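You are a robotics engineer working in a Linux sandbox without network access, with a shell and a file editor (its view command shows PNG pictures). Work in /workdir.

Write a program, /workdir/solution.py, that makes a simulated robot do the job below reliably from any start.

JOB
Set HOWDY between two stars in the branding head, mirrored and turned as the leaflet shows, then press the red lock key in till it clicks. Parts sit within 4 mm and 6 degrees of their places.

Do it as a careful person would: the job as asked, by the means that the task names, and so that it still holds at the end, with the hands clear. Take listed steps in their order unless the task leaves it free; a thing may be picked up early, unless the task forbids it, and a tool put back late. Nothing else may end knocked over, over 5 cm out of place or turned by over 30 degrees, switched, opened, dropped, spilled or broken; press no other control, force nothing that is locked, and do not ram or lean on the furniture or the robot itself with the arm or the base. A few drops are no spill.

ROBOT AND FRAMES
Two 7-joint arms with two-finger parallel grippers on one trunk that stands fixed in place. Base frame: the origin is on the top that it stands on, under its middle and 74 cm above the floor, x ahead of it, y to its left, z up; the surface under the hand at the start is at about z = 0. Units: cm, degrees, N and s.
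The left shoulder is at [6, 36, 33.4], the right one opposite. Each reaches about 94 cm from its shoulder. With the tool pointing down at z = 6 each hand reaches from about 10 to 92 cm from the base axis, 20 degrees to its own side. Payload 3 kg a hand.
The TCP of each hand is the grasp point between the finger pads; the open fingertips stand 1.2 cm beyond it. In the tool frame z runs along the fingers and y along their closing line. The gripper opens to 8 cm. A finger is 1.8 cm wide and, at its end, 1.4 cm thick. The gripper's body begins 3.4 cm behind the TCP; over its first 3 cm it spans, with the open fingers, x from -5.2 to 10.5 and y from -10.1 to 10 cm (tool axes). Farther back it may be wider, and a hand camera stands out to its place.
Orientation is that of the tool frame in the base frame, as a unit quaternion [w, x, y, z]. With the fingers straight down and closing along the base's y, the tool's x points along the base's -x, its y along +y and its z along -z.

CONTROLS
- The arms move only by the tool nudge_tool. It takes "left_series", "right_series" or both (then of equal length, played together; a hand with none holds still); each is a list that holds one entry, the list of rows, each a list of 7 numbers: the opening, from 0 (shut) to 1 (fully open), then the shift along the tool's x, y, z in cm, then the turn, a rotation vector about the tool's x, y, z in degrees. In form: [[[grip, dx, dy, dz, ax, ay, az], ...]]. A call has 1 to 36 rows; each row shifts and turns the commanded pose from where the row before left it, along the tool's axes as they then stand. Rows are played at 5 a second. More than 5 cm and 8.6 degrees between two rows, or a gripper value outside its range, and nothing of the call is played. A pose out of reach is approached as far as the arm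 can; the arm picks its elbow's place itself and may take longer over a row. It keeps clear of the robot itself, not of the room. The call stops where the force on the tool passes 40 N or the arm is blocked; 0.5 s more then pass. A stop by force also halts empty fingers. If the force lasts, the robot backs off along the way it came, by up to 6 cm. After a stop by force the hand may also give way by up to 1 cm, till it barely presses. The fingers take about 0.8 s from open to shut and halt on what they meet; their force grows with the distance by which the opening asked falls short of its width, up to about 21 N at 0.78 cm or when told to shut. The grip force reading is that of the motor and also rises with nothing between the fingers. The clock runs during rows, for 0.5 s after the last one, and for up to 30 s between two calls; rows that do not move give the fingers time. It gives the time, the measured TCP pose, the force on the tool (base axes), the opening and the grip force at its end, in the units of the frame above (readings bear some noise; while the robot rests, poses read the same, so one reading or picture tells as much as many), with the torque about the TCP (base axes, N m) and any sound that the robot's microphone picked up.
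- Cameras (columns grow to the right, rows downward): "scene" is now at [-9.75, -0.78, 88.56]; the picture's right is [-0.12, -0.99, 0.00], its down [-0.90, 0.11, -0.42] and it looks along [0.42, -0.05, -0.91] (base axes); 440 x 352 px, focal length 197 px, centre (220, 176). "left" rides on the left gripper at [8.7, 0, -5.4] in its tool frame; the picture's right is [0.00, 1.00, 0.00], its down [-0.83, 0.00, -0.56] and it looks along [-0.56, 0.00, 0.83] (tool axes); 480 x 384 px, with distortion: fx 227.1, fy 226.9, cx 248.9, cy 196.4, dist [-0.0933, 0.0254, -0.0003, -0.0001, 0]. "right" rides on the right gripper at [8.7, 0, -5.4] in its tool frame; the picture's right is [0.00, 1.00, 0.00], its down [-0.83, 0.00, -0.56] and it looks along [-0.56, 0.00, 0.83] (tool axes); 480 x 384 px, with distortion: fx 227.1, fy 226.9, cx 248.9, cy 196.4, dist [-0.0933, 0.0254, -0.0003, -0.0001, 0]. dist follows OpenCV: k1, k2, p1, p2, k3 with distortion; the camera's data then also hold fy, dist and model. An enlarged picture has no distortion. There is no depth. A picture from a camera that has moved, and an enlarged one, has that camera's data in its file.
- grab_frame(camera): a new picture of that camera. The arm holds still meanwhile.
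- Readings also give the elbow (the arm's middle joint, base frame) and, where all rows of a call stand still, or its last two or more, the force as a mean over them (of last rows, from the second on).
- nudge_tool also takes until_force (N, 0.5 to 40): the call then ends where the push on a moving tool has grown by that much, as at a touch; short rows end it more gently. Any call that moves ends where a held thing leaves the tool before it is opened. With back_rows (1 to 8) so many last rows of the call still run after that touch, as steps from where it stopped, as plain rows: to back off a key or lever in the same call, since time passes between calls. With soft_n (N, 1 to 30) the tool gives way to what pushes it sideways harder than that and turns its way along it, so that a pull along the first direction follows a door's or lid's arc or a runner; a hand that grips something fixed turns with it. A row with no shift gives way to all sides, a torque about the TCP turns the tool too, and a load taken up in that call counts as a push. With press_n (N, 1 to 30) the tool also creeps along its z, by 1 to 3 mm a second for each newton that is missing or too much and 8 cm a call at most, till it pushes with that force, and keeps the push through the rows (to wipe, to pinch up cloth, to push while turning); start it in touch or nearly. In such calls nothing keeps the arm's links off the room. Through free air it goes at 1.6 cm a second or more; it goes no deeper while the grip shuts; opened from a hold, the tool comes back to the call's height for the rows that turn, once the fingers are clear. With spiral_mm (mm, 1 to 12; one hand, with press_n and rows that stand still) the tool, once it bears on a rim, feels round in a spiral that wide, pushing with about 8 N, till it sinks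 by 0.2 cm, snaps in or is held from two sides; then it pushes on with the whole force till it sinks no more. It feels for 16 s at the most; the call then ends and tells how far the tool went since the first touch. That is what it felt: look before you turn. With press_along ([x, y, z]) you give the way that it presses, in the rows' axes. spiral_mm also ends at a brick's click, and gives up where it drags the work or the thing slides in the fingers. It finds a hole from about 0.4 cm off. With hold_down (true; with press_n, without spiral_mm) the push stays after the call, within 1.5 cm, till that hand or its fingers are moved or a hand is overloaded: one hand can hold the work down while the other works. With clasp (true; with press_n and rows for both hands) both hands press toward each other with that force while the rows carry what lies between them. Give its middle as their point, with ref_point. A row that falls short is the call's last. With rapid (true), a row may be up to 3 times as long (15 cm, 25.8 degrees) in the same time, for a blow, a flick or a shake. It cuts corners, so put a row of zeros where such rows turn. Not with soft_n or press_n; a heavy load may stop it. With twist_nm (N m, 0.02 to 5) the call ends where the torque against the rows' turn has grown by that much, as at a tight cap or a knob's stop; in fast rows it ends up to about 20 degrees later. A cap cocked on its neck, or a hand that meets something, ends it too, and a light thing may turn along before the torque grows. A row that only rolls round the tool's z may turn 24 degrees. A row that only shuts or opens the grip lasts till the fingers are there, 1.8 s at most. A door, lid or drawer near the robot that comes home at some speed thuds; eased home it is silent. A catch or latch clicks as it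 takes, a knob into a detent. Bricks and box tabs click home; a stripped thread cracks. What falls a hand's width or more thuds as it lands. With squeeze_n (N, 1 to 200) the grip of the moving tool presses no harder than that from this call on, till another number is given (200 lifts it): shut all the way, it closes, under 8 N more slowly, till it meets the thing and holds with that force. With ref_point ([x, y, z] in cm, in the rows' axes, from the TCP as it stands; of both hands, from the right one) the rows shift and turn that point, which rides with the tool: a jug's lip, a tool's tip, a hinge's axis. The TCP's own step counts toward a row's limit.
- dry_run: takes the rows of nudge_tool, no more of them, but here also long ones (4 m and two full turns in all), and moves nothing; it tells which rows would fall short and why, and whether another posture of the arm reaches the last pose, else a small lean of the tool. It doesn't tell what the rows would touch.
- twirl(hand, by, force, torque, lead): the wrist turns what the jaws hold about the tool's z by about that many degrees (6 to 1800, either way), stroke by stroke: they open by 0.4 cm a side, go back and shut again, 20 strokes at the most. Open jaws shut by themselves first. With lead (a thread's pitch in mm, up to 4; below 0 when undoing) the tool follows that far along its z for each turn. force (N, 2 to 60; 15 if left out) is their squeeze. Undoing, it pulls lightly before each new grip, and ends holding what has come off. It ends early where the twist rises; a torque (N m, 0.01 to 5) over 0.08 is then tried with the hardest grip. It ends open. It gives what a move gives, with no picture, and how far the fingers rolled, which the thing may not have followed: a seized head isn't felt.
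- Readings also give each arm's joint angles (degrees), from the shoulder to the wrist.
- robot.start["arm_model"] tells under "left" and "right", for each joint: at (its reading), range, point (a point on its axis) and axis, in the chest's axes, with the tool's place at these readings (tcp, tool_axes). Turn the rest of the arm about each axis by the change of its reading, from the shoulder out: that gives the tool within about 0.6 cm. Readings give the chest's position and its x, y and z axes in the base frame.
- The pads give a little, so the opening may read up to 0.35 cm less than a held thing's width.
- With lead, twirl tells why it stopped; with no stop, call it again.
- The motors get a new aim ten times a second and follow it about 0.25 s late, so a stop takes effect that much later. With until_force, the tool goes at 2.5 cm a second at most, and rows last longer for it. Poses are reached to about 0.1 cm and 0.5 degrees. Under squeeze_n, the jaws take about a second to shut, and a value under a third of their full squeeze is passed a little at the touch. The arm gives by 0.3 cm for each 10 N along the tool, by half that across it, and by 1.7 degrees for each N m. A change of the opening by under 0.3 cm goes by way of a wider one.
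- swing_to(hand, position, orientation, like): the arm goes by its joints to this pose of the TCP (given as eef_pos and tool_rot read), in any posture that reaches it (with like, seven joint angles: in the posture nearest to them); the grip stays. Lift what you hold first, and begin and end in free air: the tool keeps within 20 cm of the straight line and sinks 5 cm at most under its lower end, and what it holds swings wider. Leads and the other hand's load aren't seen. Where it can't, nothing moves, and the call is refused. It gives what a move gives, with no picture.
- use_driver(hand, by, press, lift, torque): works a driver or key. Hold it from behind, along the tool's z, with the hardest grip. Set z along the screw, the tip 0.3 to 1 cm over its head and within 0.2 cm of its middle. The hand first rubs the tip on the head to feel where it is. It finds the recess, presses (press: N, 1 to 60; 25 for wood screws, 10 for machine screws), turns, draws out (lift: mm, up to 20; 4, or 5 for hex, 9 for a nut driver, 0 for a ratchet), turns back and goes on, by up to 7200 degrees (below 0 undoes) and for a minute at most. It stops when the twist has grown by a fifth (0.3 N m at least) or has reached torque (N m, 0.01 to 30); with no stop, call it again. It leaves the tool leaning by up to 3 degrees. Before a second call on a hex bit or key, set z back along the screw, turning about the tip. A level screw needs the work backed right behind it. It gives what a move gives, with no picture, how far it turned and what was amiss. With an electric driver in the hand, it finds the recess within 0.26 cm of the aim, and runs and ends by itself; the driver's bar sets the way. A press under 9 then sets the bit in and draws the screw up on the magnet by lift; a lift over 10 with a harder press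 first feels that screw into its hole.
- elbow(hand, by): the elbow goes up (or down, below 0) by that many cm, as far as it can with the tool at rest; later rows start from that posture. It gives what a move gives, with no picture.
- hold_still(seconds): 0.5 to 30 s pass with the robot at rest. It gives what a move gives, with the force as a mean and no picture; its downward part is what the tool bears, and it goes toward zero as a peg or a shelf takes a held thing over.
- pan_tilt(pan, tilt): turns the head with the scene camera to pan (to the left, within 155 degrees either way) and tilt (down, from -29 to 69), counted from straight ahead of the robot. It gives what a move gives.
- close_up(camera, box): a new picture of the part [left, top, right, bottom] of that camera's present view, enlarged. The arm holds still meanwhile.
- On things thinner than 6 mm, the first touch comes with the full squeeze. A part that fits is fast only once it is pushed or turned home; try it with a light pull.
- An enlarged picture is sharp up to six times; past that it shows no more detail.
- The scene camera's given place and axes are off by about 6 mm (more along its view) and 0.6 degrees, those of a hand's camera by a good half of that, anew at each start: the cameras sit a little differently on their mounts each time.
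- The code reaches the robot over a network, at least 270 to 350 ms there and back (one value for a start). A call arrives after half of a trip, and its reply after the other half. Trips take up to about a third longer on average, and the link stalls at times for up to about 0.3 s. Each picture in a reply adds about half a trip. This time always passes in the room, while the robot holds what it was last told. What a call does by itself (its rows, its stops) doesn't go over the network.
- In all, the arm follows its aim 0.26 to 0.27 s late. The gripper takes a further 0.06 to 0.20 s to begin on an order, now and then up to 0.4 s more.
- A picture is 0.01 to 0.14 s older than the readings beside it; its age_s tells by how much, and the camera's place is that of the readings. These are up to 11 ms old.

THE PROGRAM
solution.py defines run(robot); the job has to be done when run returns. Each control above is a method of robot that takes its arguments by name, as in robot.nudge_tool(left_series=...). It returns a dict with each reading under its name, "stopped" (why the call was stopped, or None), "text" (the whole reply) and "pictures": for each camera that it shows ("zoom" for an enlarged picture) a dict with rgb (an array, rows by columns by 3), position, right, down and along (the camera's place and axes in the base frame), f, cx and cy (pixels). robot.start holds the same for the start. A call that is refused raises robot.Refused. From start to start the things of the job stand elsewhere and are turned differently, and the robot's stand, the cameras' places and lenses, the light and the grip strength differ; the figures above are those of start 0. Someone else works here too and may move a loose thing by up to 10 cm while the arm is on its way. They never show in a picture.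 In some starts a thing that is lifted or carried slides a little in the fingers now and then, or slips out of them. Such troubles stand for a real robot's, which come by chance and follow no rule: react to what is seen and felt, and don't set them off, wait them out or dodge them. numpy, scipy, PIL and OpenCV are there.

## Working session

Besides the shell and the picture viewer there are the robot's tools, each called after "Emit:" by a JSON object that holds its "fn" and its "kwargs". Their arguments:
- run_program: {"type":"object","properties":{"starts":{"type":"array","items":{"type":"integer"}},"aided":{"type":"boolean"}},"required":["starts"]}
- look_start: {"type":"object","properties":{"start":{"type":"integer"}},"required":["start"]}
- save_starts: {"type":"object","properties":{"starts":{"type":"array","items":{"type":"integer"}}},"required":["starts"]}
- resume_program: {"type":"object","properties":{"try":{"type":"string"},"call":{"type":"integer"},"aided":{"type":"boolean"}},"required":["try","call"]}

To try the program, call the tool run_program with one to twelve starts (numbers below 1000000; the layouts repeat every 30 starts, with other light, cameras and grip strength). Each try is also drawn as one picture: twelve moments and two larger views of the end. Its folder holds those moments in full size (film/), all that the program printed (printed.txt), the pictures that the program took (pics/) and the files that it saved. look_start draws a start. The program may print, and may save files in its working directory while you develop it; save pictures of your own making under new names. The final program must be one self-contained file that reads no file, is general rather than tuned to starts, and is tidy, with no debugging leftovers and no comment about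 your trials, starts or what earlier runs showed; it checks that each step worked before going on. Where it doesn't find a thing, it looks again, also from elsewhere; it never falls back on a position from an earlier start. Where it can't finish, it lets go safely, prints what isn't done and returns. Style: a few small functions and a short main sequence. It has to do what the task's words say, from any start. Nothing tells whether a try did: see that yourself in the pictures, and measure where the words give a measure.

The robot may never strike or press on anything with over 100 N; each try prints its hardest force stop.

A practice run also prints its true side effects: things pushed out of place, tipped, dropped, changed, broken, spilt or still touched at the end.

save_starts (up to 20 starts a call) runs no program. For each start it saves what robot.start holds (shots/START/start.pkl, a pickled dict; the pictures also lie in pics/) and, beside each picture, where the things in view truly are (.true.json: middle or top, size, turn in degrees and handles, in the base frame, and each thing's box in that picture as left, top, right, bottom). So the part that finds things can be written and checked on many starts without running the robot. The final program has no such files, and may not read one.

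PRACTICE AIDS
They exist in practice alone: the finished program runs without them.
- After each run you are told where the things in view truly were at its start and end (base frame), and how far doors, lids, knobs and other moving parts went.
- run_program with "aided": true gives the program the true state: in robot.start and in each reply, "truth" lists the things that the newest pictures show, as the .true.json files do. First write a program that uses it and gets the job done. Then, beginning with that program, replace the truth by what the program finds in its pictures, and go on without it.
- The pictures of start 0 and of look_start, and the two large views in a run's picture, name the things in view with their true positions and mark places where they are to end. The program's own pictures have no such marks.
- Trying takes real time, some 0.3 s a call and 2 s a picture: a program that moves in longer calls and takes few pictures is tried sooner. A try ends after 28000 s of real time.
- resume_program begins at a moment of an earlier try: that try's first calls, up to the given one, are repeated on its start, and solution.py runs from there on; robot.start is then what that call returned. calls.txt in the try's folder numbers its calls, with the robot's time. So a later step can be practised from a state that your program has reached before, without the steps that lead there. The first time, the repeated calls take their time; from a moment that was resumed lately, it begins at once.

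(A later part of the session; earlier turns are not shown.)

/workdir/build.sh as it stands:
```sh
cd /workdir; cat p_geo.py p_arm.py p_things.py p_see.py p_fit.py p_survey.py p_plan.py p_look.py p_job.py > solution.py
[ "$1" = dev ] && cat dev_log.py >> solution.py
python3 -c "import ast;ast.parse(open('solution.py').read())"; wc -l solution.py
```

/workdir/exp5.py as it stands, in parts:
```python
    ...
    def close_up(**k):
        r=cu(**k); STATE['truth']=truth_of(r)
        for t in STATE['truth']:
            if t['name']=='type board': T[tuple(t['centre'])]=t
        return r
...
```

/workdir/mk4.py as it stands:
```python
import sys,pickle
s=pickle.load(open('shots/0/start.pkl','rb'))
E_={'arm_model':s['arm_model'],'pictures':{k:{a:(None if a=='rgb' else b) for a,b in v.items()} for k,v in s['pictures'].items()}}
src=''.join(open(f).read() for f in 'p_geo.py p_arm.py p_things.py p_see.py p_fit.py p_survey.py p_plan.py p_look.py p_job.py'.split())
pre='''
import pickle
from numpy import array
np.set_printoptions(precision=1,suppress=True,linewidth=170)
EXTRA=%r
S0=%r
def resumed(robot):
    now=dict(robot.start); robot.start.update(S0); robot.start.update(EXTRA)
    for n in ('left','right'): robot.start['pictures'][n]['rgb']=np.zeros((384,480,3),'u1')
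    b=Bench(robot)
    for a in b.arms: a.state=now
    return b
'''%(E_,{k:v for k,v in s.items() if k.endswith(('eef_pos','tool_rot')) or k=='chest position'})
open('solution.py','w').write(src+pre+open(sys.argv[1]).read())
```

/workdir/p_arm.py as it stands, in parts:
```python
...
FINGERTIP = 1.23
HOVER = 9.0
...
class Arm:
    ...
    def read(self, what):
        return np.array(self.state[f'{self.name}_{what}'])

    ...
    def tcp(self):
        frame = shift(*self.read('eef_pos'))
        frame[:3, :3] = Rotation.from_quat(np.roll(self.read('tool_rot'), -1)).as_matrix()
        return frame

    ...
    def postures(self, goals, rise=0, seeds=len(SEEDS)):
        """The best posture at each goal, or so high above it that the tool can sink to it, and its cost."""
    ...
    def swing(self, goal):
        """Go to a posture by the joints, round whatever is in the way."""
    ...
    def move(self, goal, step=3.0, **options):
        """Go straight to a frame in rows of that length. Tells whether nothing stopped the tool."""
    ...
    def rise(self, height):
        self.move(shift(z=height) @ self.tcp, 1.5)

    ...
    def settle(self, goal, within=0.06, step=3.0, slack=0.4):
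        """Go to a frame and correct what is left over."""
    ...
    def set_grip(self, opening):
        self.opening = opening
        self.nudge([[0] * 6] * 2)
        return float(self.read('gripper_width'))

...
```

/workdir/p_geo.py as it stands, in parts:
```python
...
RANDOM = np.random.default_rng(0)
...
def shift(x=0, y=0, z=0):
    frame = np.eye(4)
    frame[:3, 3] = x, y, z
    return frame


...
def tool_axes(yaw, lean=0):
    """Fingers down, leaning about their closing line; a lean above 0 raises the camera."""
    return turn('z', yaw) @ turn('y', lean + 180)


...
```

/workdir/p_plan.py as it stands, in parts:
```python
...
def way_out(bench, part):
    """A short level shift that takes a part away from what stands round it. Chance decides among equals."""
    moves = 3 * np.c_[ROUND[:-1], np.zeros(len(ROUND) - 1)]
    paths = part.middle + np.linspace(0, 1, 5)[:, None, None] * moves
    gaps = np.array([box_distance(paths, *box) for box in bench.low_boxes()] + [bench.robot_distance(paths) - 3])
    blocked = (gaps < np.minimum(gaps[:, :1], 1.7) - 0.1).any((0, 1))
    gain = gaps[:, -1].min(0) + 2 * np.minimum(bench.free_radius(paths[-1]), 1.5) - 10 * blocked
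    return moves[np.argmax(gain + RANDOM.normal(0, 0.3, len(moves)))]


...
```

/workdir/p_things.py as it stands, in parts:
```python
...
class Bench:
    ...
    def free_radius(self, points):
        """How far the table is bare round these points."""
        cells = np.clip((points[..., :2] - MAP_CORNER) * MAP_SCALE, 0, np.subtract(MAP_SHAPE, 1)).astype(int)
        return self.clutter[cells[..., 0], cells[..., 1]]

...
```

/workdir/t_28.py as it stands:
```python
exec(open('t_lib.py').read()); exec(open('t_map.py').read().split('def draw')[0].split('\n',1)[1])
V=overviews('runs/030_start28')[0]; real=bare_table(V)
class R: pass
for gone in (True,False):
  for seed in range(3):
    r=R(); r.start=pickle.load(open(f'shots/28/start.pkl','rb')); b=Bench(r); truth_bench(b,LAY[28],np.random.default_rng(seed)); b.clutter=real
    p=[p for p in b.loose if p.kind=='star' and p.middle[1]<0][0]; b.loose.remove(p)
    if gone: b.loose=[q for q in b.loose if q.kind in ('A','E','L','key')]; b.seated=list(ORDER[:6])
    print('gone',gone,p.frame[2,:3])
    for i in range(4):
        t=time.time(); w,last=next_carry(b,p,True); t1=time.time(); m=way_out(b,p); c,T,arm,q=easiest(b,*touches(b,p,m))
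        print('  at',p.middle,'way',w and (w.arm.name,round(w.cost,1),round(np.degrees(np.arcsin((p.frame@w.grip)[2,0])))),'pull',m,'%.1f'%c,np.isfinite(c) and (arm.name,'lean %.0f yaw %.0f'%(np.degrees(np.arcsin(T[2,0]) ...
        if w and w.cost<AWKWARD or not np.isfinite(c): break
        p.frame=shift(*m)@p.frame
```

View /workdir/pics/a.png

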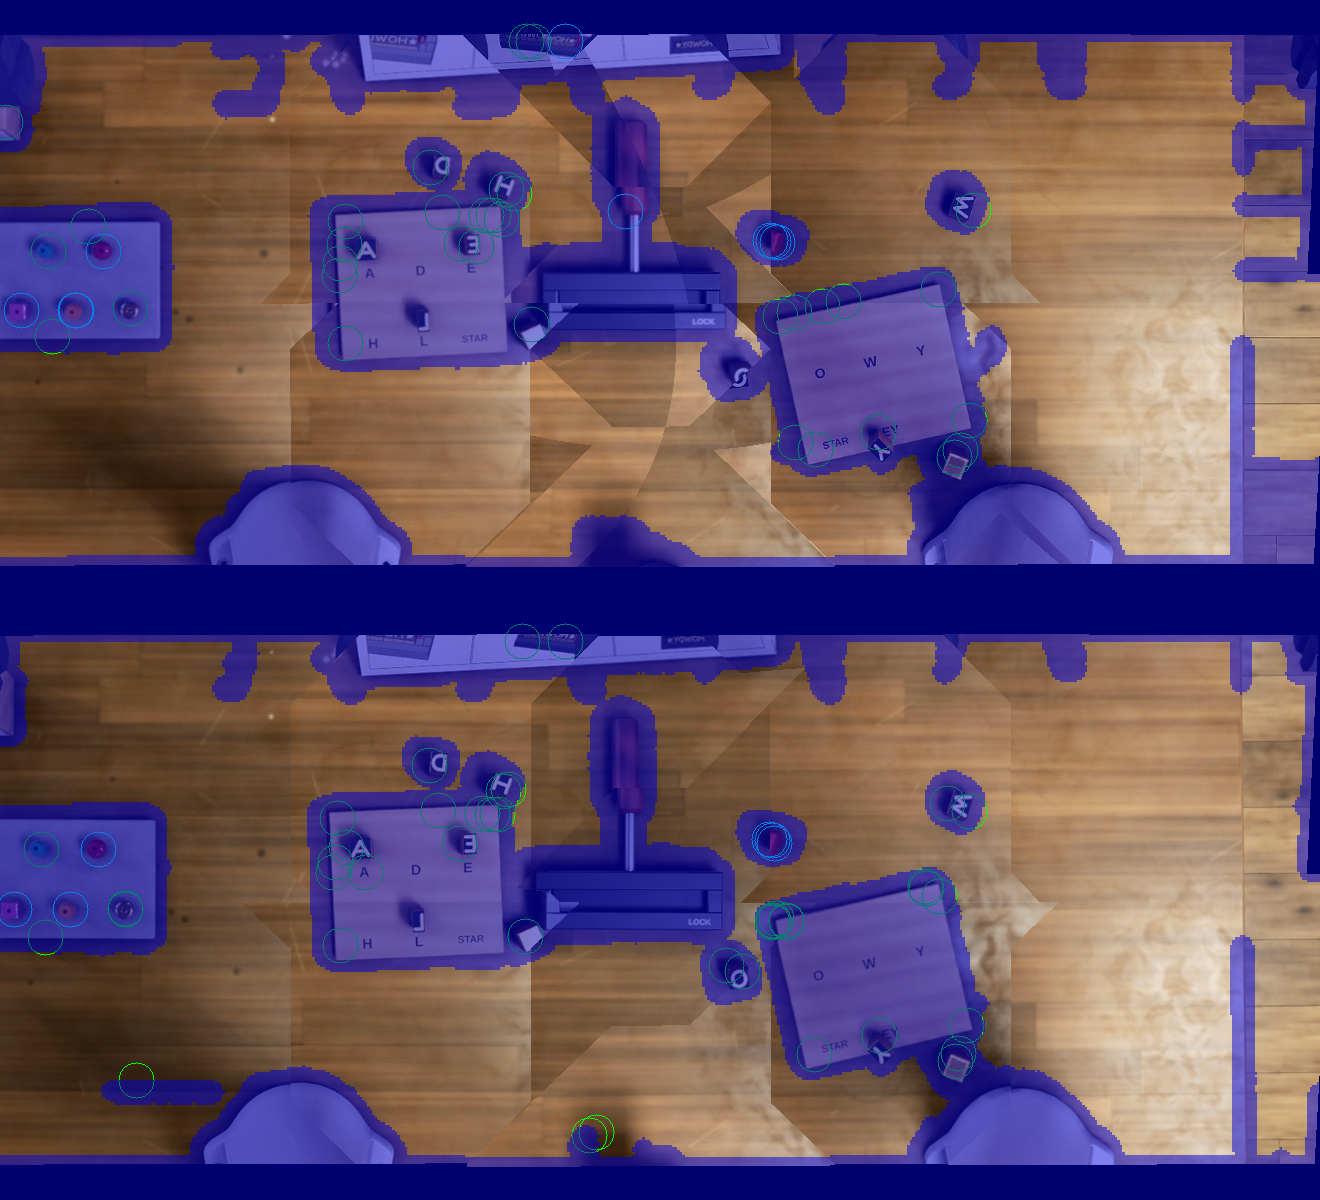

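```bash
cd /workdir && python3 - <<'EOF'
def sub(f,a,b):
    s=open(f).read(); assert s.count(a)==1,(f,a,s.count(a)); open(f,'w').write(s.replace(a,b))
sub('p_plan.py','''    gain = gaps[:, -1].min(0) + 2 * np.minimum(bench.free_radius(paths[-1]), 1.5) - 10 * blocked
    return moves[np.argmax(gain + RANDOM.normal(0, 0.3, len(moves)))]
''','''    bare = (bench.free_radius(paths + 1.5 * moves) > 0).mean(0)
    return moves[np.argmax(gaps[:, -1].min(0) + 3 * bare - 10 * blocked + RANDOM.normal(0, 0.3, len(moves)))]
''')
EOF
OMP_NUM_THREADS=1 python3 t_28.py
```

```text
gone True [-1.  0.  0.]
  at [ 15.9  -29.5    1.08] way ('left', np.float64(9.2), -25) pull [-1.36  2.67  0.  ] 5.1 ('left', 'lean 56 yaw 30', array([ 13.,  67.,  64., 110.,  -1.,  30.,  86.])) 18+16 s
  at [ 14.54 -26.83   1.08] way ('left', np.float64(6.7), -25) pull [0. 3. 0.] 4.5 ('right', 'lean 56 yaw 45', array([ 46.,  -3.,   0., 166.,   1.,  74.,   0.])) 14+16 s
gone True [-1.  0.  0.]
  at [ 15.9  -29.5    1.08] way ('left', np.float64(9.2), -25) pull [-0.93  2.85  0.  ] 5.1 ('left', 'lean 56 yaw 30', array([ 13.,  67.,  64., 110.,  -1.,  30.,  86.])) 18+15 s
  at [ 14.97 -26.65   1.08] way ('left', np.float64(4.9), -25) pull [-0.47  2.96  0.  ] 4.1 ('right', 'lean 56 yaw 45', array([ 45.,  -3.,   0., 165.,   0.,  74.,   0.])) 6+16 s
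gone True [1. 0. 0.]
  at [ 15.9  -29.5    1.08] way ('left', np.float64(9.2), -25) pull [-0.93  2.85  0.  ] 5.1 ('left', 'lean 56 yaw 30', array([ 13.,  67.,  64., 110.,  -1.,  30.,  86.])) 16+17 s
  at [ 14.97 -26.65   1.08] way ('left', np.float64(4.9), -25) pull [-0.47  2.96  0.  ] 4.1 ('right', 'lean 56 yaw 45', array([ 45.,  -3.,   0., 165.,   0.,  74.,   0.])) 14+19 s
gone False [-1.  0.  0.]
  at [ 15.9  -29.5    1.08] way ('left', np.float64(9.2), -25) pull [-0.93  2.85  0.  ] 5.2 ('left', 'lean -38 yaw -150', array([ 24.,  53.,  56., 110.,  -7.,  30., -80.])) 24+19 s
  at [ 14.97 -26.65   1.08] way ('left', np.float64(4.9), -25) pull [-0.93  2.85  0.  ] 4.2 ('left', 'lean -38 yaw -135', array([ 20.,  48.,  56., 123.,  -8.,  13., -66.])) 8+21 s
gone False [-1.  0.  0.]
  at [ 15.9  -29.5    1.08] way ('left', np.float64(9.2), -25) pull [-0.93  2.85  0.  ] 5.2 ('left', 'lean -38 yaw -150', array([ 24.,  53.,  56., 110.,  -7.,  30., -80.])) 21+16 s
  at [ 14.97 -26.65   1.08] way ('left', np.float64(4.9), -25) pull [-0.93  2.85  0.  ] 4.2 ('left', 'lean -38 yaw -135', array([ 20.,  48.,  56., 123.,  -8.,  13., -66.])) 6+15 s
gone False [1. 0. 0.]
  at [ 15.9  -29.5    1.08] way ('left', np.float64(9.2), -25) pull [-0.93  2.85  0.  ] 5.2 ('left', 'lean -38 yaw -150', array([ 24.,  53.,  56., 110.,  -7.,  30., -80.])) 14+13 s
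  at [ 14.97 -26.65   1.08] way ('left', np.float64(4.9), -25) pull [-0.93  2.85  0.  ] 4.2 ('left', 'lean -38 yaw -135', array([ 20.,  48.,  56., 123.,  -8.,  13., -66.])) 12+18 s
```

```bash
cd /workdir && awk 'length>120' p_*.py; sh build.sh dev
```

```text
1491 solution.py
```

Emit:
{"fn": "run_program", "kwargs": {"starts": [28,88,118,178], "aided": true}}

```text
start 28: the program ran to its end; ended at 2640 s after 1045 calls; force stops 0; side effects: none; picture: runs/033_start28/film.png
truly, at the start (base frame, cm): branding head middle [39.6, 3.0, 1.3], turned -90.0 degrees; letter d type middle [45.4, 22.2, 1.2], turned -96.0 degrees; letter w type middle [41.3, -30.2, 1.2], turned 162.0 degrees; letter h type middle [43.3, 16.1, 1.2], turned 70.0 degrees; howdy hat brand leaflet middle [65.3, 9.5, 13.3], turned -87.0 degrees; type board middle [33.7, 24.3, 0.4], turned -87.0 degrees
truly, at the end (base frame, cm): branding head middle [39.6, 3.0, 1.4], turned -90.0 degrees; star type middle [32.0, -1.8, 2.8], turned -90.0 degrees; letter d type middle [32.0, 6.1, 2.8], turned -90.0 degrees; letter w type middle [32.0, 4.1, 2.8], turned -90.0 degrees; letter o type middle [32.0, 1.9, 2.8], turned 90.0 degrees; letter h type middle [32.0, 0.1, 2.8], turned 90.0 degrees; lock key middle [32.0, -3.8, 3.3], turned -90.0 degrees
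Looking again, since the left arm does not see the Y where it was
Looking again, since the star is not where it was
Looking again, since the left arm stopped short
Done: the row is set and the key has clicked.
real 2352 s, sim 2640 s

start 88: the program ran to its end; ended at 3183 s after 1338 calls; force stops 0; side effects: none; picture: runs/033_start88/film.png
truly, at the start (base frame, cm): branding head middle [39.6, 3.0, 1.3], turned -90.0 degrees; letter w type middle [41.3, -30.2, 1.2], turned 162.0 degrees; lock key middle [37.9, -11.8, 1.7], turned -107.0 degrees; howdy hat brand leaflet middle [65.3, 9.5, 13.3], turned -87.0 degrees
truly, at the end (base frame, cm): branding head middle [39.6, 3.0, 1.4], turned -90.0 degrees; star type middle [32.0, -1.8, 2.8], turned -90.0 degrees; letter y type middle [32.0, 7.6, 2.8], turned -90.0 degrees; letter d type middle [32.0, 6.1, 2.8], turned -90.0 degrees; letter w type middle [32.0, 4.1, 2.8], turned -90.0 degrees; letter o type middle [32.0, 2.0, 2.8], turned -90.0 degrees; letter h type middle [32.0, 0.1, 2.8], turned 90.0 degrees; lock key middle [32.0, -3.8, 3.3], turned -90.0 degrees
Looking again, since the right arm stopped (right hand): the held thing left the tool; the commanded pose is now the measured one
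Looking again, since the part slipped out of the fingers
Looking again, since the star is not where it was
Looking again, since the star is not where it was
Looking again, since the left arm stopped (left hand): the held thing left the tool; the commanded pose is now the measured one
Looking again, since the right arm stopped (right hand): the held thing left the tool; the commanded pose is now the measured one
Done: the row is set and the key has clicked.
real 2723 s, sim 3182 s

start 118: the program ran to its end; ended at 2632 s after 1078 calls; force stops 0; side effects: none; picture: runs/033_start118/film.png
truly, at the start (base frame, cm): branding head middle [39.6, 3.0, 1.3], turned -90.0 degrees; letter d type middle [45.4, 22.2, 1.2], turned -96.0 degrees; letter w type middle [41.3, -30.2, 1.2], turned 162.0 degrees; howdy hat brand leaflet middle [65.3, 9.5, 13.3], turned -87.0 degrees; type board middle [33.7, 24.3, 0.4], turned -87.0 degrees; type board middle [24.5, -21.5, 0.4], turned -77.0 degrees
truly, at the end (base frame, cm): branding head middle [39.6, 3.0, 1.4], turned -90.0 degrees; star type middle [32.0, -1.9, 2.8], turned -90.0 degrees; letter d type middle [32.0, 6.1, 2.8], turned -90.0 degrees; letter w type middle [32.0, 4.1, 2.8], turned -90.0 degrees; letter o type middle [32.0, 2.0, 2.8], turned 90.0 degrees; letter h type middle [32.0, 0.1, 2.8], turned 90.0 degrees; lock key middle [32.0, -3.8, 3.3], turned -90.0 degrees
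Looking again, since the right arm does not see the star where it was
Looking again, since the part slipped out of the fingers
Looking again, since the left arm stopped (left hand): the held thing left the tool; the commanded pose is now the measured one
Looking again, since the left arm stopped short
Done: the row is set and the key has clicked.
real 2232 s, sim 2632 s

start 178: the program ran to its end; ended at 1809 s after 760 calls; force stops 0; side effects: none; picture: runs/033_start178/film.png
truly, at the start (base frame, cm): branding head middle [39.6, 3.0, 1.3], turned -90.0 degrees; letter d type middle [45.4, 22.2, 1.2], turned -96.0 degrees; letter w type middle [41.3, -30.2, 1.2], turned 162.0 degrees; letter h type middle [43.3, 16.1, 1.2], turned 70.0 degrees; lock key middle [37.9, -11.8, 1.7], turned -107.0 degrees; howdy hat brand leaflet middle [65.3, 9.5, 13.3], turned -87.0 degrees; type board middle [24.5, -21.5, 0.4], turned -77.0 degrees; type board middle [33.7, 24.3, 0.4], turned -87.0 degrees
truly, at the end (base frame, cm): branding head middle [39.6, 3.0, 1.4], turned -90.0 degrees; star type middle [32.0, -1.9, 2.8], turned -90.0 degrees; letter d type middle [32.0, 6.1, 2.8], turned -90.0 degrees; letter w type middle [32.0, 4.1, 2.8], turned -90.0 degrees; letter o type middle [32.0, 2.0, 2.8], turned -90.0 degrees; letter h type middle [32.0, 0.1, 2.8], turned 90.0 degrees; lock key middle [32.0, -3.7, 3.3], turned -90.0 degrees
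Looking again, since the right arm does not see the star where it was
Looking again, since the star does not sit in its slot
Done: the row is set and the key has clicked.
real 1510 s, sim 1809 s
```

```bash
cd /workdir; for s in 28 88 118 178; do echo == $s; grep -n "PLAN\|SETBACK\|PULL\|press_n\|swing off" runs/033_start$s/log.txt | cut -c1-190; done
```

```text
== 28
13:  302 SETBACK the left arm found no free way
19:  483    swing off by 21 [ 45.   1.  30. 154.  23.  13. -47.] [ 67.   1.   9. 154.  24.  14. -48.]
36:  981 PLAN star right cost 1.9 last False [ 43.   -41.5    1.08] lean -0 grip [-0.8 -0.  -0. ] [ 65.  20.   0. 129.  -0.  31. -49.]
43: 1094 PLAN star left cost 2.1 last False [18.   13.5   1.29] lean -32 grip [-1.1  -0.    0.65] [ 58.  62.  10.  64. -39.  28.  46.]
50: 1145 PLAN star right cost 3.0 last True [32.08  9.53  2.75] lean -0 grip [0.   0.   1.33] [  -3.   76.   84.  129.  -83.   76. -192.]
63: 1222 PLAN Y left cost 2.6 last False [19.    3.5   1.15] lean -12 grip [-0.   -0.26  1.04] [ 37.  31.  39. 123. -17.  28. -49.]
70: 1283 PLAN Y left cost 3.5 last True [32.09  7.73  2.75] lean -0 grip [ 0.4  -0.    1.33] [ -37.   77.   88.  158.  -87.   77. -195.]
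73: 1298 SETBACK the left arm does not see the Y where it was
74: 1357    swing off by 21 [ 31.   2.  24. 136.   6.  55.  21.] [ 52.   2.   4. 136.   7.  55.  21.]
86: 1435 PLAN Y right cost 1.8 last True [31.97  7.71  2.75] lean -0 grip [ 0.4  -0.    1.33] [  32.   18.   37.  137.  -21.   30. -140.]
99: 1493 PLAN D right cost 1.5 last True [31.97  6.18  2.75] lean -0 grip [ 0.4  -0.    1.33] [ 56.  41.   0.  90.  -0.  48. -28.]
112: 1549 PLAN W right cost 1.6 last True [31.97  4.18  2.75] lean 12 grip [-0.26 -0.    1.49] [  3.  -1.   5. 156.   9.  36.  18.]
126: 1619 PLAN O left cost 1.8 last True [31.97  2.03  2.75] lean -0 grip [-0.4   0.    1.33] [ 67.  11.  -0. 142.   0.  27.  74.]
139: 1687 PLAN H left cost 1.2 last True [31.97  0.21  2.75] lean -0 grip [-0.4  -0.    1.33] [ 28.   5.   0. 152.  -0.  23. -82.]
152: 1768 PLAN star left cost 9.8 last False [ 33.   -41.5    1.08] lean -25 grip [-1.07 -0.8  -0.95] [ 34.  48.  46. 103. -12.  41. -83.]
153: 1768 PULL star [ 15.94 -29.43   1.08] [ 2.12 -2.12  0.  ]
156: 1819      move right {'press_n': 5, 'press_along': [-0.8290375725550418, -0.0, 0.5591929034707466]} step 0.15 left [0.01 0.1  0.21] F [0.5 0.4 0.1] None 
161: 1860 PLAN star left cost 9.4 last False [ 33.   -41.5    1.08] lean -25 grip [-1.07 -0.8  -0.95] [ 36.  50.  46.  98. -12.  47. -90.]
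162: 1860 PULL star [ 16.2  -30.14   1.07] [ 2.12 -2.12  0.  ]
165: 1908      move left {'press_n': 5, 'press_along': [-0.8290375725550418, -0.0, 0.5591929034707466]} step 0.15 left [ 0.14 -0.04  0.01] F [0.1 2.3 5.5] None 
168: 1942 PULL star [ 17.51 -31.34   1.15] [ 2.43 -1.76  0.  ]
171: 1988      move right {'press_n': 5, 'press_along': [-0.8290375725550418, -0.0, 0.5591929034707466]} step 0.15 left [-0.    0.07  0.98] F [ 0.8  0.5 -0.1] None 
174: 2028 SETBACK the star is not where it was
175: 2090    swing off by 21 [ 31.   2.  24. 136.   6.  55.  21.] [ 52.   2.   4. 136.   7.  55.  21.]
192: 2174 PLAN star left cost 7.0 last False [ 44.   -26.5    1.08] lean -25 grip [-1.07 -0.99 -0.36] [ 35.  47.  44. 106. -14.  29. -62.]
194: 2203 SETBACK the left arm stopped short
195: 2255    swing off by 21 [ 31.   2.  24. 136.   6.  55.  22.] [ 52.   2.   4. 136.   7.  55.  21.]
214: 2354 PLAN star left cost 7.5 last False [ 43.   -32.5    1.08] lean -32 grip [-1.1  -0.44 -1.2 ] [  42.   60.   44.   78.  -10.   69. -112.]
222: 2451 PLAN star right cost 1.9 last False [ 38.   -41.5    1.29] lean -32 grip [-1.1  -0.    0.65] [ -27.    6.   22.  150.   39.   46. -147.]
229: 2504 PLAN star right cost 2.5 last True [31.97 -1.72  2.75] lean 12 grip [0.14 0.   1.49] [ -7.  -5.  -2. 162.  -4.  35.  -6.]
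242: 2568 PLAN key right cost 1.1 last True [31.96 -3.62  3.3 ] lean -0 grip [-0.4   0.    1.43] [ 37.   0.   0. 157.   0.  23. -36.]
252: 2619    swing off by 17 [ 42.   2.  15. 136.  -4.  56. -10.] [ 59.   2.  -2. 135.  -4.  56. -11.]
== 88
7:  169 SETBACK the left arm found no free way
18:  354 PLAN star right cost 1.5 last False [ 43.   -41.25   1.08] lean -12 grip [-0.97 -0.    0.26] [ 51.  19.  14. 135.  14.  20. -64.]
25:  418 PLAN star right cost 1.7 last False [ 33.   -41.25   1.29] lean -32 grip [-1.55 -0.    0.65] [  -5.   12.   -2.  137.   -3.   63. -184.]
29:  450 SETBACK the right arm stopped (right hand): the held thing left the tool; the commanded pose is now the measured one
30:  500    swing off by 21 [ 31.   2.  25. 137.   7.  55.  21.] [ 52.   2.   4. 136.   7.  55.  21.]
43:  804 SETBACK the left arm found no free way
49:  901 PLAN star right cost 4.6 last False [ 40.   -41.25   1.15] lean 56 grip [-0.    0.62 -1.53] [ 28.   0. -29. 164. -64.  62. -17.]
56: 1007 PLAN star left cost 2.7 last False [45.   42.75  1.28] lean -32 grip [ 0.   -1.02  0.65] [ 60.  60.   9.  69. -40.  26.  49.]
63: 1084 PLAN star left cost 1.7 last True [32.11  9.4   2.75] lean -0 grip [ 0.   -0.    1.33] [-10.   1.  -0. 157.  -0.  22.  81.]
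78: 1153 PLAN Y left cost 1.7 last False [45.   42.75  1.15] lean -12 grip [-0.   -0.26  1.04] [ 37.  31.  39. 122. -17.  29. -49.]
83: 1180 SETBACK the part slipped out of the fingers
84: 1236    swing off by 17 [ 41.   2.  15. 135.  -5.  56. -10.] [ 59.   2.  -2. 136.  -4.  56. -11.]
99: 1331 PLAN Y left cost 2.2 last False [45.   42.75  1.24] lean -32 grip [-1.2  -0.    0.65] [  61.   38.    8.   95.   15.   73. -149.]
106: 1388 PLAN Y left cost 1.8 last True [32.07  7.58  2.75] lean -0 grip [ 0.4  -0.    1.33] [ -10.    1.    0.  157.   -0.   22. -189.]
120: 1454 PLAN D left cost 1.8 last True [32.05  6.05  2.75] lean -0 grip [ 0.4  -0.    1.33] [ 20.   4.   0. 153.  -0.  23. -76.]
124: 1482    swing off by 16 [ 33.  -1.  16. 156.   1.  25. -43.] [ 49.  -1.   0. 156.  -0.  25. -41.]
134: 1516 PLAN W left cost 1.0 last True [32.03  4.05  2.75] lean -0 grip [ 0.   -0.    1.33] [  62.   51.   -0.   72.    0.   56. -135.]
147: 1584 PLAN O left cost 1.0 last True [32.01  1.9   2.75] lean -0 grip [0.4  0.   1.33] [  67.   11.   -0.  143.    0.   27. -106.]
160: 1643 PLAN H left cost 1.1 last True [31.99  0.08  2.75] lean -0 grip [-0.4   0.    1.33] [ 29.   5.   0. 152.  -0.  23. -82.]
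173: 1717 PLAN star left cost 9.8 last False [ 33.   -41.25   1.08] lean -25 grip [-1.07 -0.8  -0.95] [ 34.  48.  46. 103. -12.  41. -83.]
174: 1717 PULL star [ 15.98 -29.54   1.08] [0. 3. 0.]
177: 1768      move right {'press_n': 5, 'press_along': [-0.8290375725550418, -0.0, 0.5591929034707466]} step 0.15 left [0.02 0.03 0.77] F [0.1 0.1 0.4] None 
180: 1824 SETBACK the star is not where it was
181: 1893    swing off by 22 [ 30.   2.  25. 136.   6.  55.  21.] [ 52.   2.   4. 136.   7.  55.  21.]
197: 1996 PLAN star left cost 9.7 last False [ 38.   -41.25   1.08] lean -25 grip [-1.07 -0.94 -0.79] [ 33.  46.  46. 109. -13.  32. -70.]
198: 1996 PULL star [ 15.64 -29.2    1.07] [-0.47  2.96  0.  ]
201: 2046      move left {'press_n': 5, 'press_along': [-0.8290375725550418, -0.0, 0.5591929034707466]} step 0.15 left [0.01 0.09 1.03] F [-1.   0.4  5.8] None 
204: 2099 SETBACK the star is not where it was
205: 2179    swing off by 21 [ 31.   2.  24. 136.   6.  55.  21.] [ 52.   2.   4. 136.   7.  55.  21.]
221: 2275 PULL star [ 15.07 -29.28   1.08] [-0.47  2.96  0.  ]
224: 2328      move right {'press_n': 5, 'press_along': [-0.8290375725550418, -0.0, 0.5591929034707466]} step 0.15 left [-0.04  0.02  0.5 ] F [-0.6  0.4  0. ] None 
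227: 2393 PULL star [ 14.86 -28.67   1.08] [0. 3. 0.]
230: 2453      move right {'press_n': 5, 'press_along': [-0.8290375725550418, -0.0, 0.5591929034707466]} step 0.15 left [-0.06  0.09  0.01] F [ 0.3 -1.2  4. ] None 
233: 2486 PLAN star left cost 6.5 last False [ 44.   -25.25   1.08] lean -25 grip [-1.07 -0.99 -0.36] [ 40.  35.  37. 125. -17.   9. -30.]
240: 2557 PLAN star left cost 2.8 last False [ 38.   -41.25   1.29] lean 50 grip [-1.06  0.    0.54] [ 63.  53.   9.  76. -61.  72. -54.]
247: 2611 PLAN star left cost 2.4 last True [31.98 -1.86  2.75] lean -12 grip [-0.26 -0.    1.49] [ 65.  67.   2.  46.   3.  56. -25.]
252: 2644 SETBACK the left arm stopped (left hand): the held thing left the tool; the commanded pose is now the measured one
253: 2692    swing off by 21 [ 30.   2.  25. 136.   6.  55.  22.] [ 52.   2.   4. 136.   7.  55.  21.]
269: 2734 PLAN star right cost 2.7 last False [ 38.   -41.25   1.29] lean 44 grip [1.08 0.   1.25] [ 59.  10. -12. 144. -23.  66. -17.]
277: 2789 PLAN star right cost 2.5 last True [31.97 -1.86  2.75] lean -12 grip [0.66 0.   1.49] [  -7.   -4.   -2.  161.   -3.   36. -186.]
281: 2821 SETBACK the right arm stopped (right hand): the held thing left the tool; the commanded pose is now the measured one
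282: 2876    swing off by 17 [ 42.   2.  15. 136.  -4.  56. -11.] [ 59.   2.  -2. 136.  -4.  56. -11.]
299: 2963 PLAN star left cost 2.6 last False [45.   42.75  1.29] lean -32 grip [ 1.1  -0.    0.65] [ 56.  44.  -1.  96. -43.  12.  57.]
306: 3036 PLAN star left cost 1.8 last True [31.99 -1.85  2.75] lean 12 grip [0.66 0.   1.49] [ -7.   5.  -2. 148.  -3.  39.  -6.]
319: 3101 PLAN key left cost 1.7 last True [31.97 -3.74  3.3 ] lean 12 grip [-0.26 -0.    2.04] [ 63.  25.  -5. 115.  -9.  48. -42.]
== 118
18:  373 PLAN star right cost 1.4 last False [ 48.   -41.     1.08] lean -0 grip [-0.81 -0.   -0.  ] [ 65.  20.   0. 130.  -0.  31. -49.]
25:  482 PLAN star right cost 3.6 last False [ 33.   -41.     1.29] lean -32 grip [-1.1  -0.    0.65] [-113.   72.   76.  158. -125.   48.   60.]
28:  503 SETBACK the right arm does not see the star where it was
29:  566    swing off by 21 [ 31.   2.  25. 136.   6.  55.  21.] [ 52.   2.   4. 136.   7.  55.  21.]
42:  739 SETBACK the left arm found no free way
50:  830 PLAN star left cost 0.9 last False [ 44.   -20.     1.08] lean -0 grip [-0.8 -0.  -0. ] [ 62.  62.   0.  54.  -0.  64. -28.]
57:  925 PLAN star right cost 3.6 last False [ 32.   -41.     1.29] lean 44 grip [-1.08  0.    1.25] [ 45.   8. -35. 152.  80.  48.  31.]
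62:  962 SETBACK the part slipped out of the fingers
63: 1016    swing off by 18 [ 40.   2.  16. 136.  -5.  56. -10.] [ 59.   2.  -2. 136.  -4.  56. -11.]
73: 1096 SETBACK the left arm found no free way
79: 1123 PLAN star right cost 3.6 last False [ 33.   -41.     1.29] lean 44 grip [-1.08 -0.    1.25] [ 45.   8. -36. 151.  78.  50.  30.]
86: 1192 PLAN star right cost 3.0 last True [32.04  9.44  2.75] lean -25 grip [-0.52 -0.    1.6 ] [  -7.   -6.   -2.  161.   -5.   50. -184.]
99: 1257 PLAN Y left cost 2.5 last False [44.   42.    1.15] lean -12 grip [-0.   -0.26  1.04] [ 37.  31.  39. 122. -17.  29. -49.]
104: 1297 SETBACK the left arm stopped (left hand): the held thing left the tool; the commanded pose is now the measured one
106: 1350    swing off by 21 [ 31.   2.  25. 136.   6.  55.  22.] [ 52.   2.   4. 136.   7.  55.  21.]
115: 1452 SETBACK the left arm found no free way
122: 1479 PLAN Y left cost 1.1 last False [ 44.   -20.     0.73] lean -0 grip [-0.91  0.    0.  ] [ 55.  19.   0. 131.  -0.  30. -23.]
129: 1531 PLAN Y right cost 3.8 last False [ 48.   -41.     1.24] lean 50 grip [-1.16 -0.    0.54] [ 11.  28.   6. 117.  11.  83.  12.]
136: 1598 PLAN Y right cost 2.0 last True [32.03  7.64  2.75] lean -0 grip [0.4  0.   1.33] [ -7.   5.  -0. 152.  -0.  23. -97.]
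149: 1661 PLAN D right cost 1.5 last True [32.03  6.12  2.75] lean -0 grip [ 0.4  -0.    1.33] [ 56.  41.   0.  91.  -0.  48. -29.]
162: 1730 PLAN W right cost 1.6 last True [32.02  4.12  2.75] lean 12 grip [-0.26  0.    1.49] [  3.  -1.   5. 156.   9.  36.  18.]
175: 1799 PLAN O left cost 1.8 last True [32.02  1.97  2.75] lean -0 grip [-0.4   0.    1.33] [ 67.  11.  -0. 142.   0.  27.  74.]
188: 1871 PLAN H left cost 1.1 last True [32.02  0.14  2.75] lean -0 grip [-0.4  -0.    1.33] [ 29.   5.   0. 152.   0.  23. -82.]
199: 1973 SETBACK the left arm found no free way
202: 1973 PLAN star left cost 9.8 last False [ 33.   -41.     1.08] lean -25 grip [-1.07 -0.8  -0.95] [ 35.  48.  46. 103. -12.  41. -84.]
203: 1973 PULL star [ 15.77 -29.46   1.08] [-0.47  2.96  0.  ]
206: 2022      move left {'press_n': 5, 'press_along': [-0.8290375725550418, -0.0, 0.5591929034707466]} step 0.15 left [0.   0.14 0.01] F [ 0.3 -2.   5.4] None 
209: 2080 PLAN star left cost 5.9 last False [ 33.   -41.     1.08] lean -25 grip [-1.07 -0.92 -0.  ] [ 42.  35.  35. 123. -18.   8. -26.]
212: 2134 SETBACK the left arm stopped short
213: 2198    swing off by 19 [ 40.   2.  17. 136.  -5.  56. -10.] [ 59.   2.  -2. 136.  -4.  56. -11.]
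230: 2318 PLAN star right cost 7.2 last False [ 33.   -41.     1.08] lean 50 grip [-1.51 -0.54  0.  ] [129. -51. -91. 166. -49.  92.  32.]
237: 2417 PLAN star left cost 3.0 last False [18.    8.    1.29] lean -32 grip [-1.55  0.    0.65] [ 61.  53.  12.  83.  10.  16. -34.]
242: 2480    swing off by 27 [  41.   -0.   27.  149.   -0.   45. -182.] [  68.   -0.   -0.  149.   -1.   45. -181.]
245: 2483 PLAN star right cost 3.0 last True [32.   -1.8   2.75] lean 25 grip [-0.12  0.    1.6 ] [ 50.  13.  19. 139.  30.  42.  45.]
259: 2554 PLAN key right cost 1.1 last True [32.   -3.69  3.3 ] lean -0 grip [-0.4  -0.    1.43] [ 37.   0.   0. 157.  -0.  23. -36.]
269: 2609    swing off by 17 [ 42.   2.  15. 136.  -5.  56. -10.] [ 59.   2.  -2. 135.  -4.  56. -11.]
== 178
19:  447 PLAN star right cost 1.5 last False [ 45.   -41.     1.08] lean -0 grip [-0.81 -0.    0.  ] [ 65.  20.   0. 130.  -0.  31. -48.]
26:  563 PLAN star right cost 4.7 last False [ 33.   -41.     1.29] lean -32 grip [-1.1  -0.    0.65] [-118.   68.   76.  162. -127.   45.   61.]
29:  592 SETBACK the right arm does not see the star where it was
30:  658    swing off by 17 [ 41.   2.  15. 136.  -5.  56. -10.] [ 59.   2.  -2. 136.  -4.  56. -11.]
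43:  779 PLAN star left cost 3.6 last False [18.   14.    1.29] lean -32 grip [-1.1   0.    0.65] [ 43.  76.  63.  62. -97.  81. 105.]
50:  835 PLAN star right cost 3.1 last True [32.01  9.48  2.75] lean -0 grip [0.   0.   1.33] [  -3.   76.   84.  128.  -83.   76. -192.]
63:  922 PLAN Y left cost 2.4 last False [ 45.   -20.     1.15] lean -12 grip [ 0.   -0.26  1.04] [ 37.  31.  39. 122. -17.  28. -48.]
70:  986 PLAN Y left cost 1.6 last True [32.02  7.68  2.75] lean -0 grip [0.4  0.   1.33] [ 55.  39.   0.  95.  -0.  46. -81.]
83: 1052 PLAN D left cost 2.1 last True [32.03  6.15  2.75] lean -0 grip [0.4  0.   1.33] [ 20.   4.   0. 153.  -0.  23. -76.]
87: 1083    swing off by 16 [ 33.  -1.  16. 156.   1.  25. -41.] [ 49.  -1.   0. 157.   0.  25. -40.]
98: 1120 PLAN W left cost 0.9 last True [32.04  4.15  2.75] lean -0 grip [0.   0.   1.33] [  62.   51.   -0.   72.    0.   56. -136.]
111: 1186 PLAN O left cost 1.0 last True [32.06  2.    2.75] lean -0 grip [ 0.4  -0.    1.33] [  67.   11.   -0.  142.    0.   27. -106.]
125: 1255 PLAN H left cost 1.1 last True [32.07  0.18  2.75] lean -0 grip [-0.4  -0.    1.33] [ 29.   5.   0. 152.   0.  23. -82.]
138: 1323 PLAN star left cost 9.3 last False [18.    4.    1.08] lean -25 grip [-1.07 -0.94 -0.79] [ 34.  47.  46. 106. -12.  35. -75.]
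139: 1323 PULL star [ 15.97 -29.53   1.07] [-0.93  2.85  0.  ]
142: 1370      move left {'press_n': 5, 'press_along': [-0.8290375725550418, -0.0, 0.5591929034707466]} step 0.15 left [-0.22  0.06  0.01] F [ 0.8 -2.1  3.9] None 
145: 1394 PLAN star left cost 6.5 last False [ 46.   -41.     1.08] lean -25 grip [-1.07 -0.99 -0.36] [ 34.  40.  44. 119. -14.  18. -51.]
153: 1462 PLAN star right cost 3.9 last False [ 25.   -41.     1.29] lean -32 grip [-1.1  -0.    0.65] [ -42.    4.   38.  154.  114.   13. -141.]
160: 1530 PLAN star right cost 2.8 last False [18.    4.    1.15] lean 50 grip [-0.54  0.    1.13] [ -5.   2.  -3. 158.  -7.  70.  -3.]
167: 1589 PLAN star right cost 2.4 last True [32.08 -1.77  2.75] lean 25 grip [-0.52 -0.    1.6 ] [ 64.  13.   6. 136.  11.  55.  16.]
178: 1641 SETBACK the star does not sit in its slot
179: 1695    swing off by 18 [ 41.   2.  16. 136.  -5.  56. -10.] [ 59.   2.  -2. 136.  -4.  56. -11.]
195: 1726 PLAN key right cost 1.1 last True [32.12 -3.65  3.3 ] lean -0 grip [-0.4   0.    1.43] [ 37.   0.   0. 157.   0.  23. -37.]
205: 1785    swing off by 17 [ 42.   2.  15. 135.  -5.  56. -11.] [ 59.   2.  -2. 135.  -4.  56. -11.]
```

```bash
cd /workdir && cat t_sheet.py; sed -n 20,29p runs/033_start118/log.txt | cut -c1-170; sed -n 44,50p runs/033_start118/log.txt | cut -c1-170; sed -n 22,30p runs/033_start178/log.txt | cut -c1-170;  sed -n 38,44p runs/033_start178/log.txt | cut -c1-170; sed -n 66,74p runs/033_start28/log.txt | cut -c1-170; sed -n 82,87p runs/033_start28/log.txt | cut -c1-250; sed -n 172,180p runs/033_start88/log.txt | cut -c1-200
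```

```text
import cv2,sys,numpy as np
run=sys.argv[1]; I=[]
for a in sys.argv[2:]:
    for n in range(int(a.split('-')[0]),int(a.split('-')[-1])+1):
        S=cv2.imread(f'runs/{run}/sheet{n//36}.jpg'); r,c=divmod(n%36,6); I.append(S[r*208:r*208+208,c*260:c*260+260])
I+=[I[0]*0]*(-len(I)%6); cv2.imwrite('pics/a.png',np.vstack([np.hstack(I[i:i+6]) for i in range(0,len(I),6)]))
  428    relocate s 0.87 [ 0.   -0.01 -0.06] [0.2 0.  0. ] #14
  435      grip 1.96
  447      move right {'until_force': 4} step 3 left [-0.06 -0.07 -3.33] F [ 0.2  0.3 -0.2] stopped in row 2 (right hand): the held  
  482    best_fit 4 1 star s 0.94 [ 47.95 -41.02   1.07] [-1. -0.  0.] -90 #15
  482    inspect [ 48.   -41.     1.08] 1.4 ['star'] -> star
  482 PLAN star right cost 3.6 last False [ 33.   -41.     1.29] lean -32 grip [-1.1  -0.    0.65] [-113.   72.   76.  158. -125.   48.   60.]
  498    relocate s 1.03 [ 0.   -0.    0.12] [-0.1  0.   0. ] #16
  503    relocate s 0.01 [ 0.   -0.01 -0.06] [ 0.3 -0.  -0. ] #17
  503 SETBACK the right arm does not see the star where it was
  566    swing off by 21 [ 31.   2.  25. 136.   6.  55.  21.] [ 52.   2.   4. 136.   7.  55.  21.]
  777    inspect [ 16.55 -29.43   2.  ] 2.2 ['star', 'star'] -> star
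  806    best_fit 3 1 star s 0.93 [ 43.01 -33.4    1.07] [-1. -0.  0.] 90 #29
  806    inspect [ 43.19 -34.27   2.  ] 2.2 ['star'] -> star
  806 parts [('L', 29.8, 24.3, 1), ('H', 43.1, 16.2, 1), ('W', 41.3, -30.2, 1), ('O', 24.6, -7.8, 1), ('A', 36.9, 29.8, 1), ('D', 45.2, 22.3, 1), ('E', 37.4, 19.3, 1), ('
  830    best_fit 4 1 star s 0.93 [ 43.02 -33.39   1.07] [-1.  0. -0.] -40 #30
  830    inspect [ 43.01 -33.4    1.07] 1.4 ['star'] -> star
  830 PLAN star left cost 0.9 last False [ 44.   -20.     1.08] lean -0 grip [-0.8 -0.  -0. ] [ 62.  62.   0.  54.  -0.  64. -28.]
  502      grip 1.98
  520      move right {'until_force': 2.5} step 0.2 left [-0.12 -0.03 -0.48] F [ 1.  -0.2  0.1] stopped in row 15 (right hand): the forc 
  563    best_fit 4 1 star s 0.95 [ 45.03 -40.94   1.07] [-1. -0.  0.] 176 #15
  563    inspect [ 45.   -41.     1.08] 1.4 ['star'] -> star
  563 PLAN star right cost 4.7 last False [ 33.   -41.     1.29] lean -32 grip [-1.1  -0.    0.65] [-118.   68.   76.  162. -127.   45.   61.]
  586    relocate s 1.02 [0.   0.05 0.13] [-0.3 -0.   0. ] #16
  592    relocate s 0.00 [ 0.    0.02 -0.01] [-0.3 -0.   0. ] #17
  592 SETBACK the right arm does not see the star where it was
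  658    swing off by 17 [ 41.   2.  15. 136.  -5.  56. -10.] [ 59.   2.  -2. 136.  -4.  56. -11.]
  762    best_fit 5 1 star s 0.91 [ 35.99 -37.81   1.07] [-1.  0. -0.] -90 #23
  762    inspect [ 36.62 -37.73   2.  ] 2.2 ['star'] -> star
  762 parts [('H', 43.5, 16.0, 1), ('D', 45.4, 22.2, 1), ('O', 24.7, -7.6, 1), ('L', 30.1, 24.2, 1), ('W', 41.2, -30.2, 1), ('A', 37.1, 29.7, 1), ('E', 37.6, 19.2, 1), ('
  779    best_fit 3 1 star s 0.94 [ 36.03 -37.85   1.07] [-1. -0.  0.] -90 #24
  779    inspect [ 35.99 -37.81   1.07] 1.4 ['star'] -> star
  779 PLAN star left cost 3.6 last False [18.   14.    1.29] lean -32 grip [-1.1   0.    0.65] [ 43.  76.  63.  62. -97.  81. 105.]
  789    relocate s 1.03 [ 0.   -0.02  0.06] [ 0.4 -0.  -0. ] #25
 1258      grip 1.37
 1274      move left {'until_force': 2.5} step 0.2 left [ 0.07  0.03 -0.52] F [ 0.5 -0.6  1.1] stopped in row 15 (left hand): the force 
 1283    best_fit 2 2 Y s 0.98 [18.94  3.55  1.15] [0. 0. 1.] 45 #36
 1283    inspect [19.    3.5   1.15] 1.4 ['Y'] -> Y
 1283 PLAN Y left cost 3.5 last True [32.09  7.73  2.75] lean -0 grip [ 0.4  -0.    1.33] [ -37.   77.   88.  158.  -87.   77. -195.]
 1293    relocate s 1.02 [ 0.   -0.03  0.  ] [0.  0.  0.1] #37
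 1298    relocate s 0.00 [ 0.11 -0.06  0.  ] [ 0.  0. -0.] #38
 1298 SETBACK the left arm does not see the Y where it was
 1357    swing off by 21 [ 31.   2.  24. 136.   6.  55.  21.] [ 52.   2.   4. 136.   7.  55.  21.]
 1415    inspect [ 16.19 -29.51   2.  ] 2.2 ['star'] -> star
 1415 parts [('O', 24.6, -7.6, 1), ('W', 41.3, -30.1, 1), ('H', 43.4, 16.3, 1), ('A', 37.1, 30.0, 1), ('L', 30.1, 24.3, 1), ('D', 45.4, 22.4, 1), ('E', 37.7, 19.4, 1), ('Y', 22.5, 10.9, 1), ('key', 37.9, -11.7, 1), ('star', 16.0, -29.4, -1)] seated 1
 1435    best_fit 2 2 Y s 1.01 [22.45 10.89  1.15] [0. 0. 1.] 45 #45
 1435    inspect [22.53 10.86  1.58] 1.4 ['Y'] -> Y
 1435 PLAN Y right cost 1.8 last True [31.97  7.71  2.75] lean -0 grip [ 0.4  -0.    1.33] [  32.   18.   37.  137.  -21.   30. -140.]
 1441    relocate s 1.11 [ 0.01 -0.03  0.  ] [-0.   0.  -0.2] #46
 1717    inspect [ 15.91 -29.52   1.07] 1.4 ['star'] -> star
 1717 PLAN star left cost 9.8 last False [ 33.   -41.25   1.08] lean -25 grip [-1.07 -0.8  -0.95] [ 34.  48.  46. 103. -12.  41. -83.]
 1717 PULL star [ 15.98 -29.54   1.08] [0. 3. 0.]
 1756      grip 0.0
 1762      move right {'until_force': 2.5} step 0.2 left [ 0.07  0.05 -0.6 ] F [0.4 0.3 0.6] stopped in row 6 (right hand): the force 
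 1768      move right {'press_n': 5, 'press_along': [-0.8290375725550418, -0.0, 0.5591929034707466]} step 0.15 left [0.02 0.03 0.77] F [0.1 0.1 0.4] None 
 1824    best_fit 6 8 star s 0.57 [ 15.7  -29.24   1.15] [-0.  0.  1.] 161 #89
 1824    inspect [ 15.98 -26.54   1.08] 1.4 ['star'] -> None
 1824 SETBACK the star is not where it was
```

```bash
cd /workdir && awk '$2>1700 && $2<1775' runs/033_start88/calls.txt; cat > exp8.py <<'EOF'
def star_truth(robot,arm):
    r=robot.grab_frame(camera=arm.name)
    return [(t['centre'],t.get('yaw'),t.get('tilt')) for t in r.get('truth',[]) if t['name']=='star type' and t['centre'][0]<25]
def run(robot):
    b=resumed(robot); L,R=b.arms; b.walls[1:]=[]
    print(L.joints,R.joints)
    for NAME,YAW,LEAN,PRESS,MOVE in VARIANTS:
        arm=b.arms[NAME=='right']; top=shift(15.9,-29.5,2.15)
        tool=top@tool_axes(YAW,LEAN)@shift(0.9*np.sign(LEAN),0,-FINGERTIP)
        q,c=arm.postures(tool[None],HOVER); print(NAME,YAW,LEAN,'cost',c)
        arm.swing(q[0]); arm.set_grip(0); print('before',star_truth(robot,arm))
        arm.settle(shift(z=0.8)@tool,0.1)
        arm.move(shift(z=-0.6)@tool,0.2,until_force=2.5); np.set_printoptions(precision=2)
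        print('touch at',arm.tcp[:3,3]-tool[:3,3],arm.read('wrist_force'),str(arm.state['stopped'])[:50])
        robot.close_up(camera=arm.name,box=[150,150,350,310])
        for i in range(4):
            arm.move(shift(*np.array(MOVE)/4)@arm.tcp,0.15,press_n=PRESS,press_along=(-tool[2,:3]).tolist())
            print('  at',arm.tcp[:3,3]-tool[:3,3],arm.read('wrist_force'),star_truth(robot,arm),arm.state['text'][-10:] and str(arm.state['stopped'])[:50])
        arm.rise(HOVER); print('after',star_truth(robot,arm))
VARIANTS=[('left',30,56,5,(0,3,0))]
EOF
python3 mk4.py exp8.py
```

```text
723 1701.2 s swing_to
724 1701.6 s close_up
725 1705.3 s swing_to
726 1708.1 s swing_to
727 1711.2 s swing_to
728 1714.2 s swing_to
729 1717.2 s swing_to
730 1717.5 s close_up
731 1750.6 s swing_to
732 1753.6 s swing_to
733 1755.6 s nudge_tool
734 1760.2 s nudge_tool
735 1762.3 s nudge_tool
736 1767.5 s nudge_tool
737 1770.0 s nudge_tool
738 1773.5 s swing_to
```

Emit:
{"fn": "resume_program", "kwargs": {"try": "033_start88", "call": 730, "aided": true}}

```text
start 88: the program crashed; ended at 1739 s after 4 calls; force stops 1, the hardest at 42 N; side effects: brand line leaflet is still touched; picture: runs/034_start88/film.png
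truly, at the start (base frame, cm): branding head middle [39.6, 3.0, 1.3], turned -90.0 degrees; letter w type middle [41.3, -30.2, 1.2], turned 162.0 degrees; lock key middle [37.9, -11.8, 1.7], turned -107.0 degrees; howdy hat brand leaflet middle [65.3, 9.5, 13.3], turned -87.0 degrees
truly, at the end (base frame, cm): branding head middle [39.6, 3.0, 1.4], turned -90.0 degrees; star type middle [15.9, -29.5, 1.1], turned -22.0 degrees; howdy hat brand leaflet middle [64.8, 4.2, 13.5], turned -89.0 degrees; type board middle [33.7, 24.3, 0.4], turned -87.0 degrees
[  0.1 -25.3 -70.  115.2  -0.3  69.7   0.2] [ -40.   -32.    -2.1  145.6    3.6   79.4 -162. ]
left 30 56 cost [3.6]
Traceback (most recent call last):
  File "solution.py", line 1438, in run
    arm.swing(q[0]); arm.set_grip(0); print('before',star_truth(robot,arm))
    ~~~~~~~~~^^^^^^
  File "solution.py", line 283, in swing
    if route and self.follow(route, leg):
                 ~~~~~~~~~~~^^^^^^^^^^^^
  File "solution.py", line 274, in follow
    self.balk(tool, self.state['stopped'])
    ~~~~~~~~~^^^^^^^^^^^^^^^^^^^^^^^^^^^^^
  File "solution.py", line 220, in balk
    raise Setback(f'the {self.name} arm {reason}')
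<run_path>.Setback: the left arm stopped (left hand): the force on the tool passed its limit at 42 N (the readings are from after the stop); the commanded pose is now the measured one
```

```bash
cd /workdir && sed -i "s/b.walls\[1:\]=\[\]/b.leaflet=shift(65.3,9.5)@turn('z',-87)@shift(0,-9.65); b.walls[1:]=[b.leaflet_box(2)]+[(shift(50,3+s,13),(40,40,26)) for s in (-80,80)]/" exp8.py && python3 mk4.py exp8.py && grep -n walls exp8.py
```

```text
5:    b=resumed(robot); L,R=b.arms; b.leaflet=shift(65.3,9.5)@turn('z',-87)@shift(0,-9.65); b.walls[1:]=[b.leaflet_box(2)]+[(shift(50,3+s,13),(40,40,26)) for s in (-80,80)]
```

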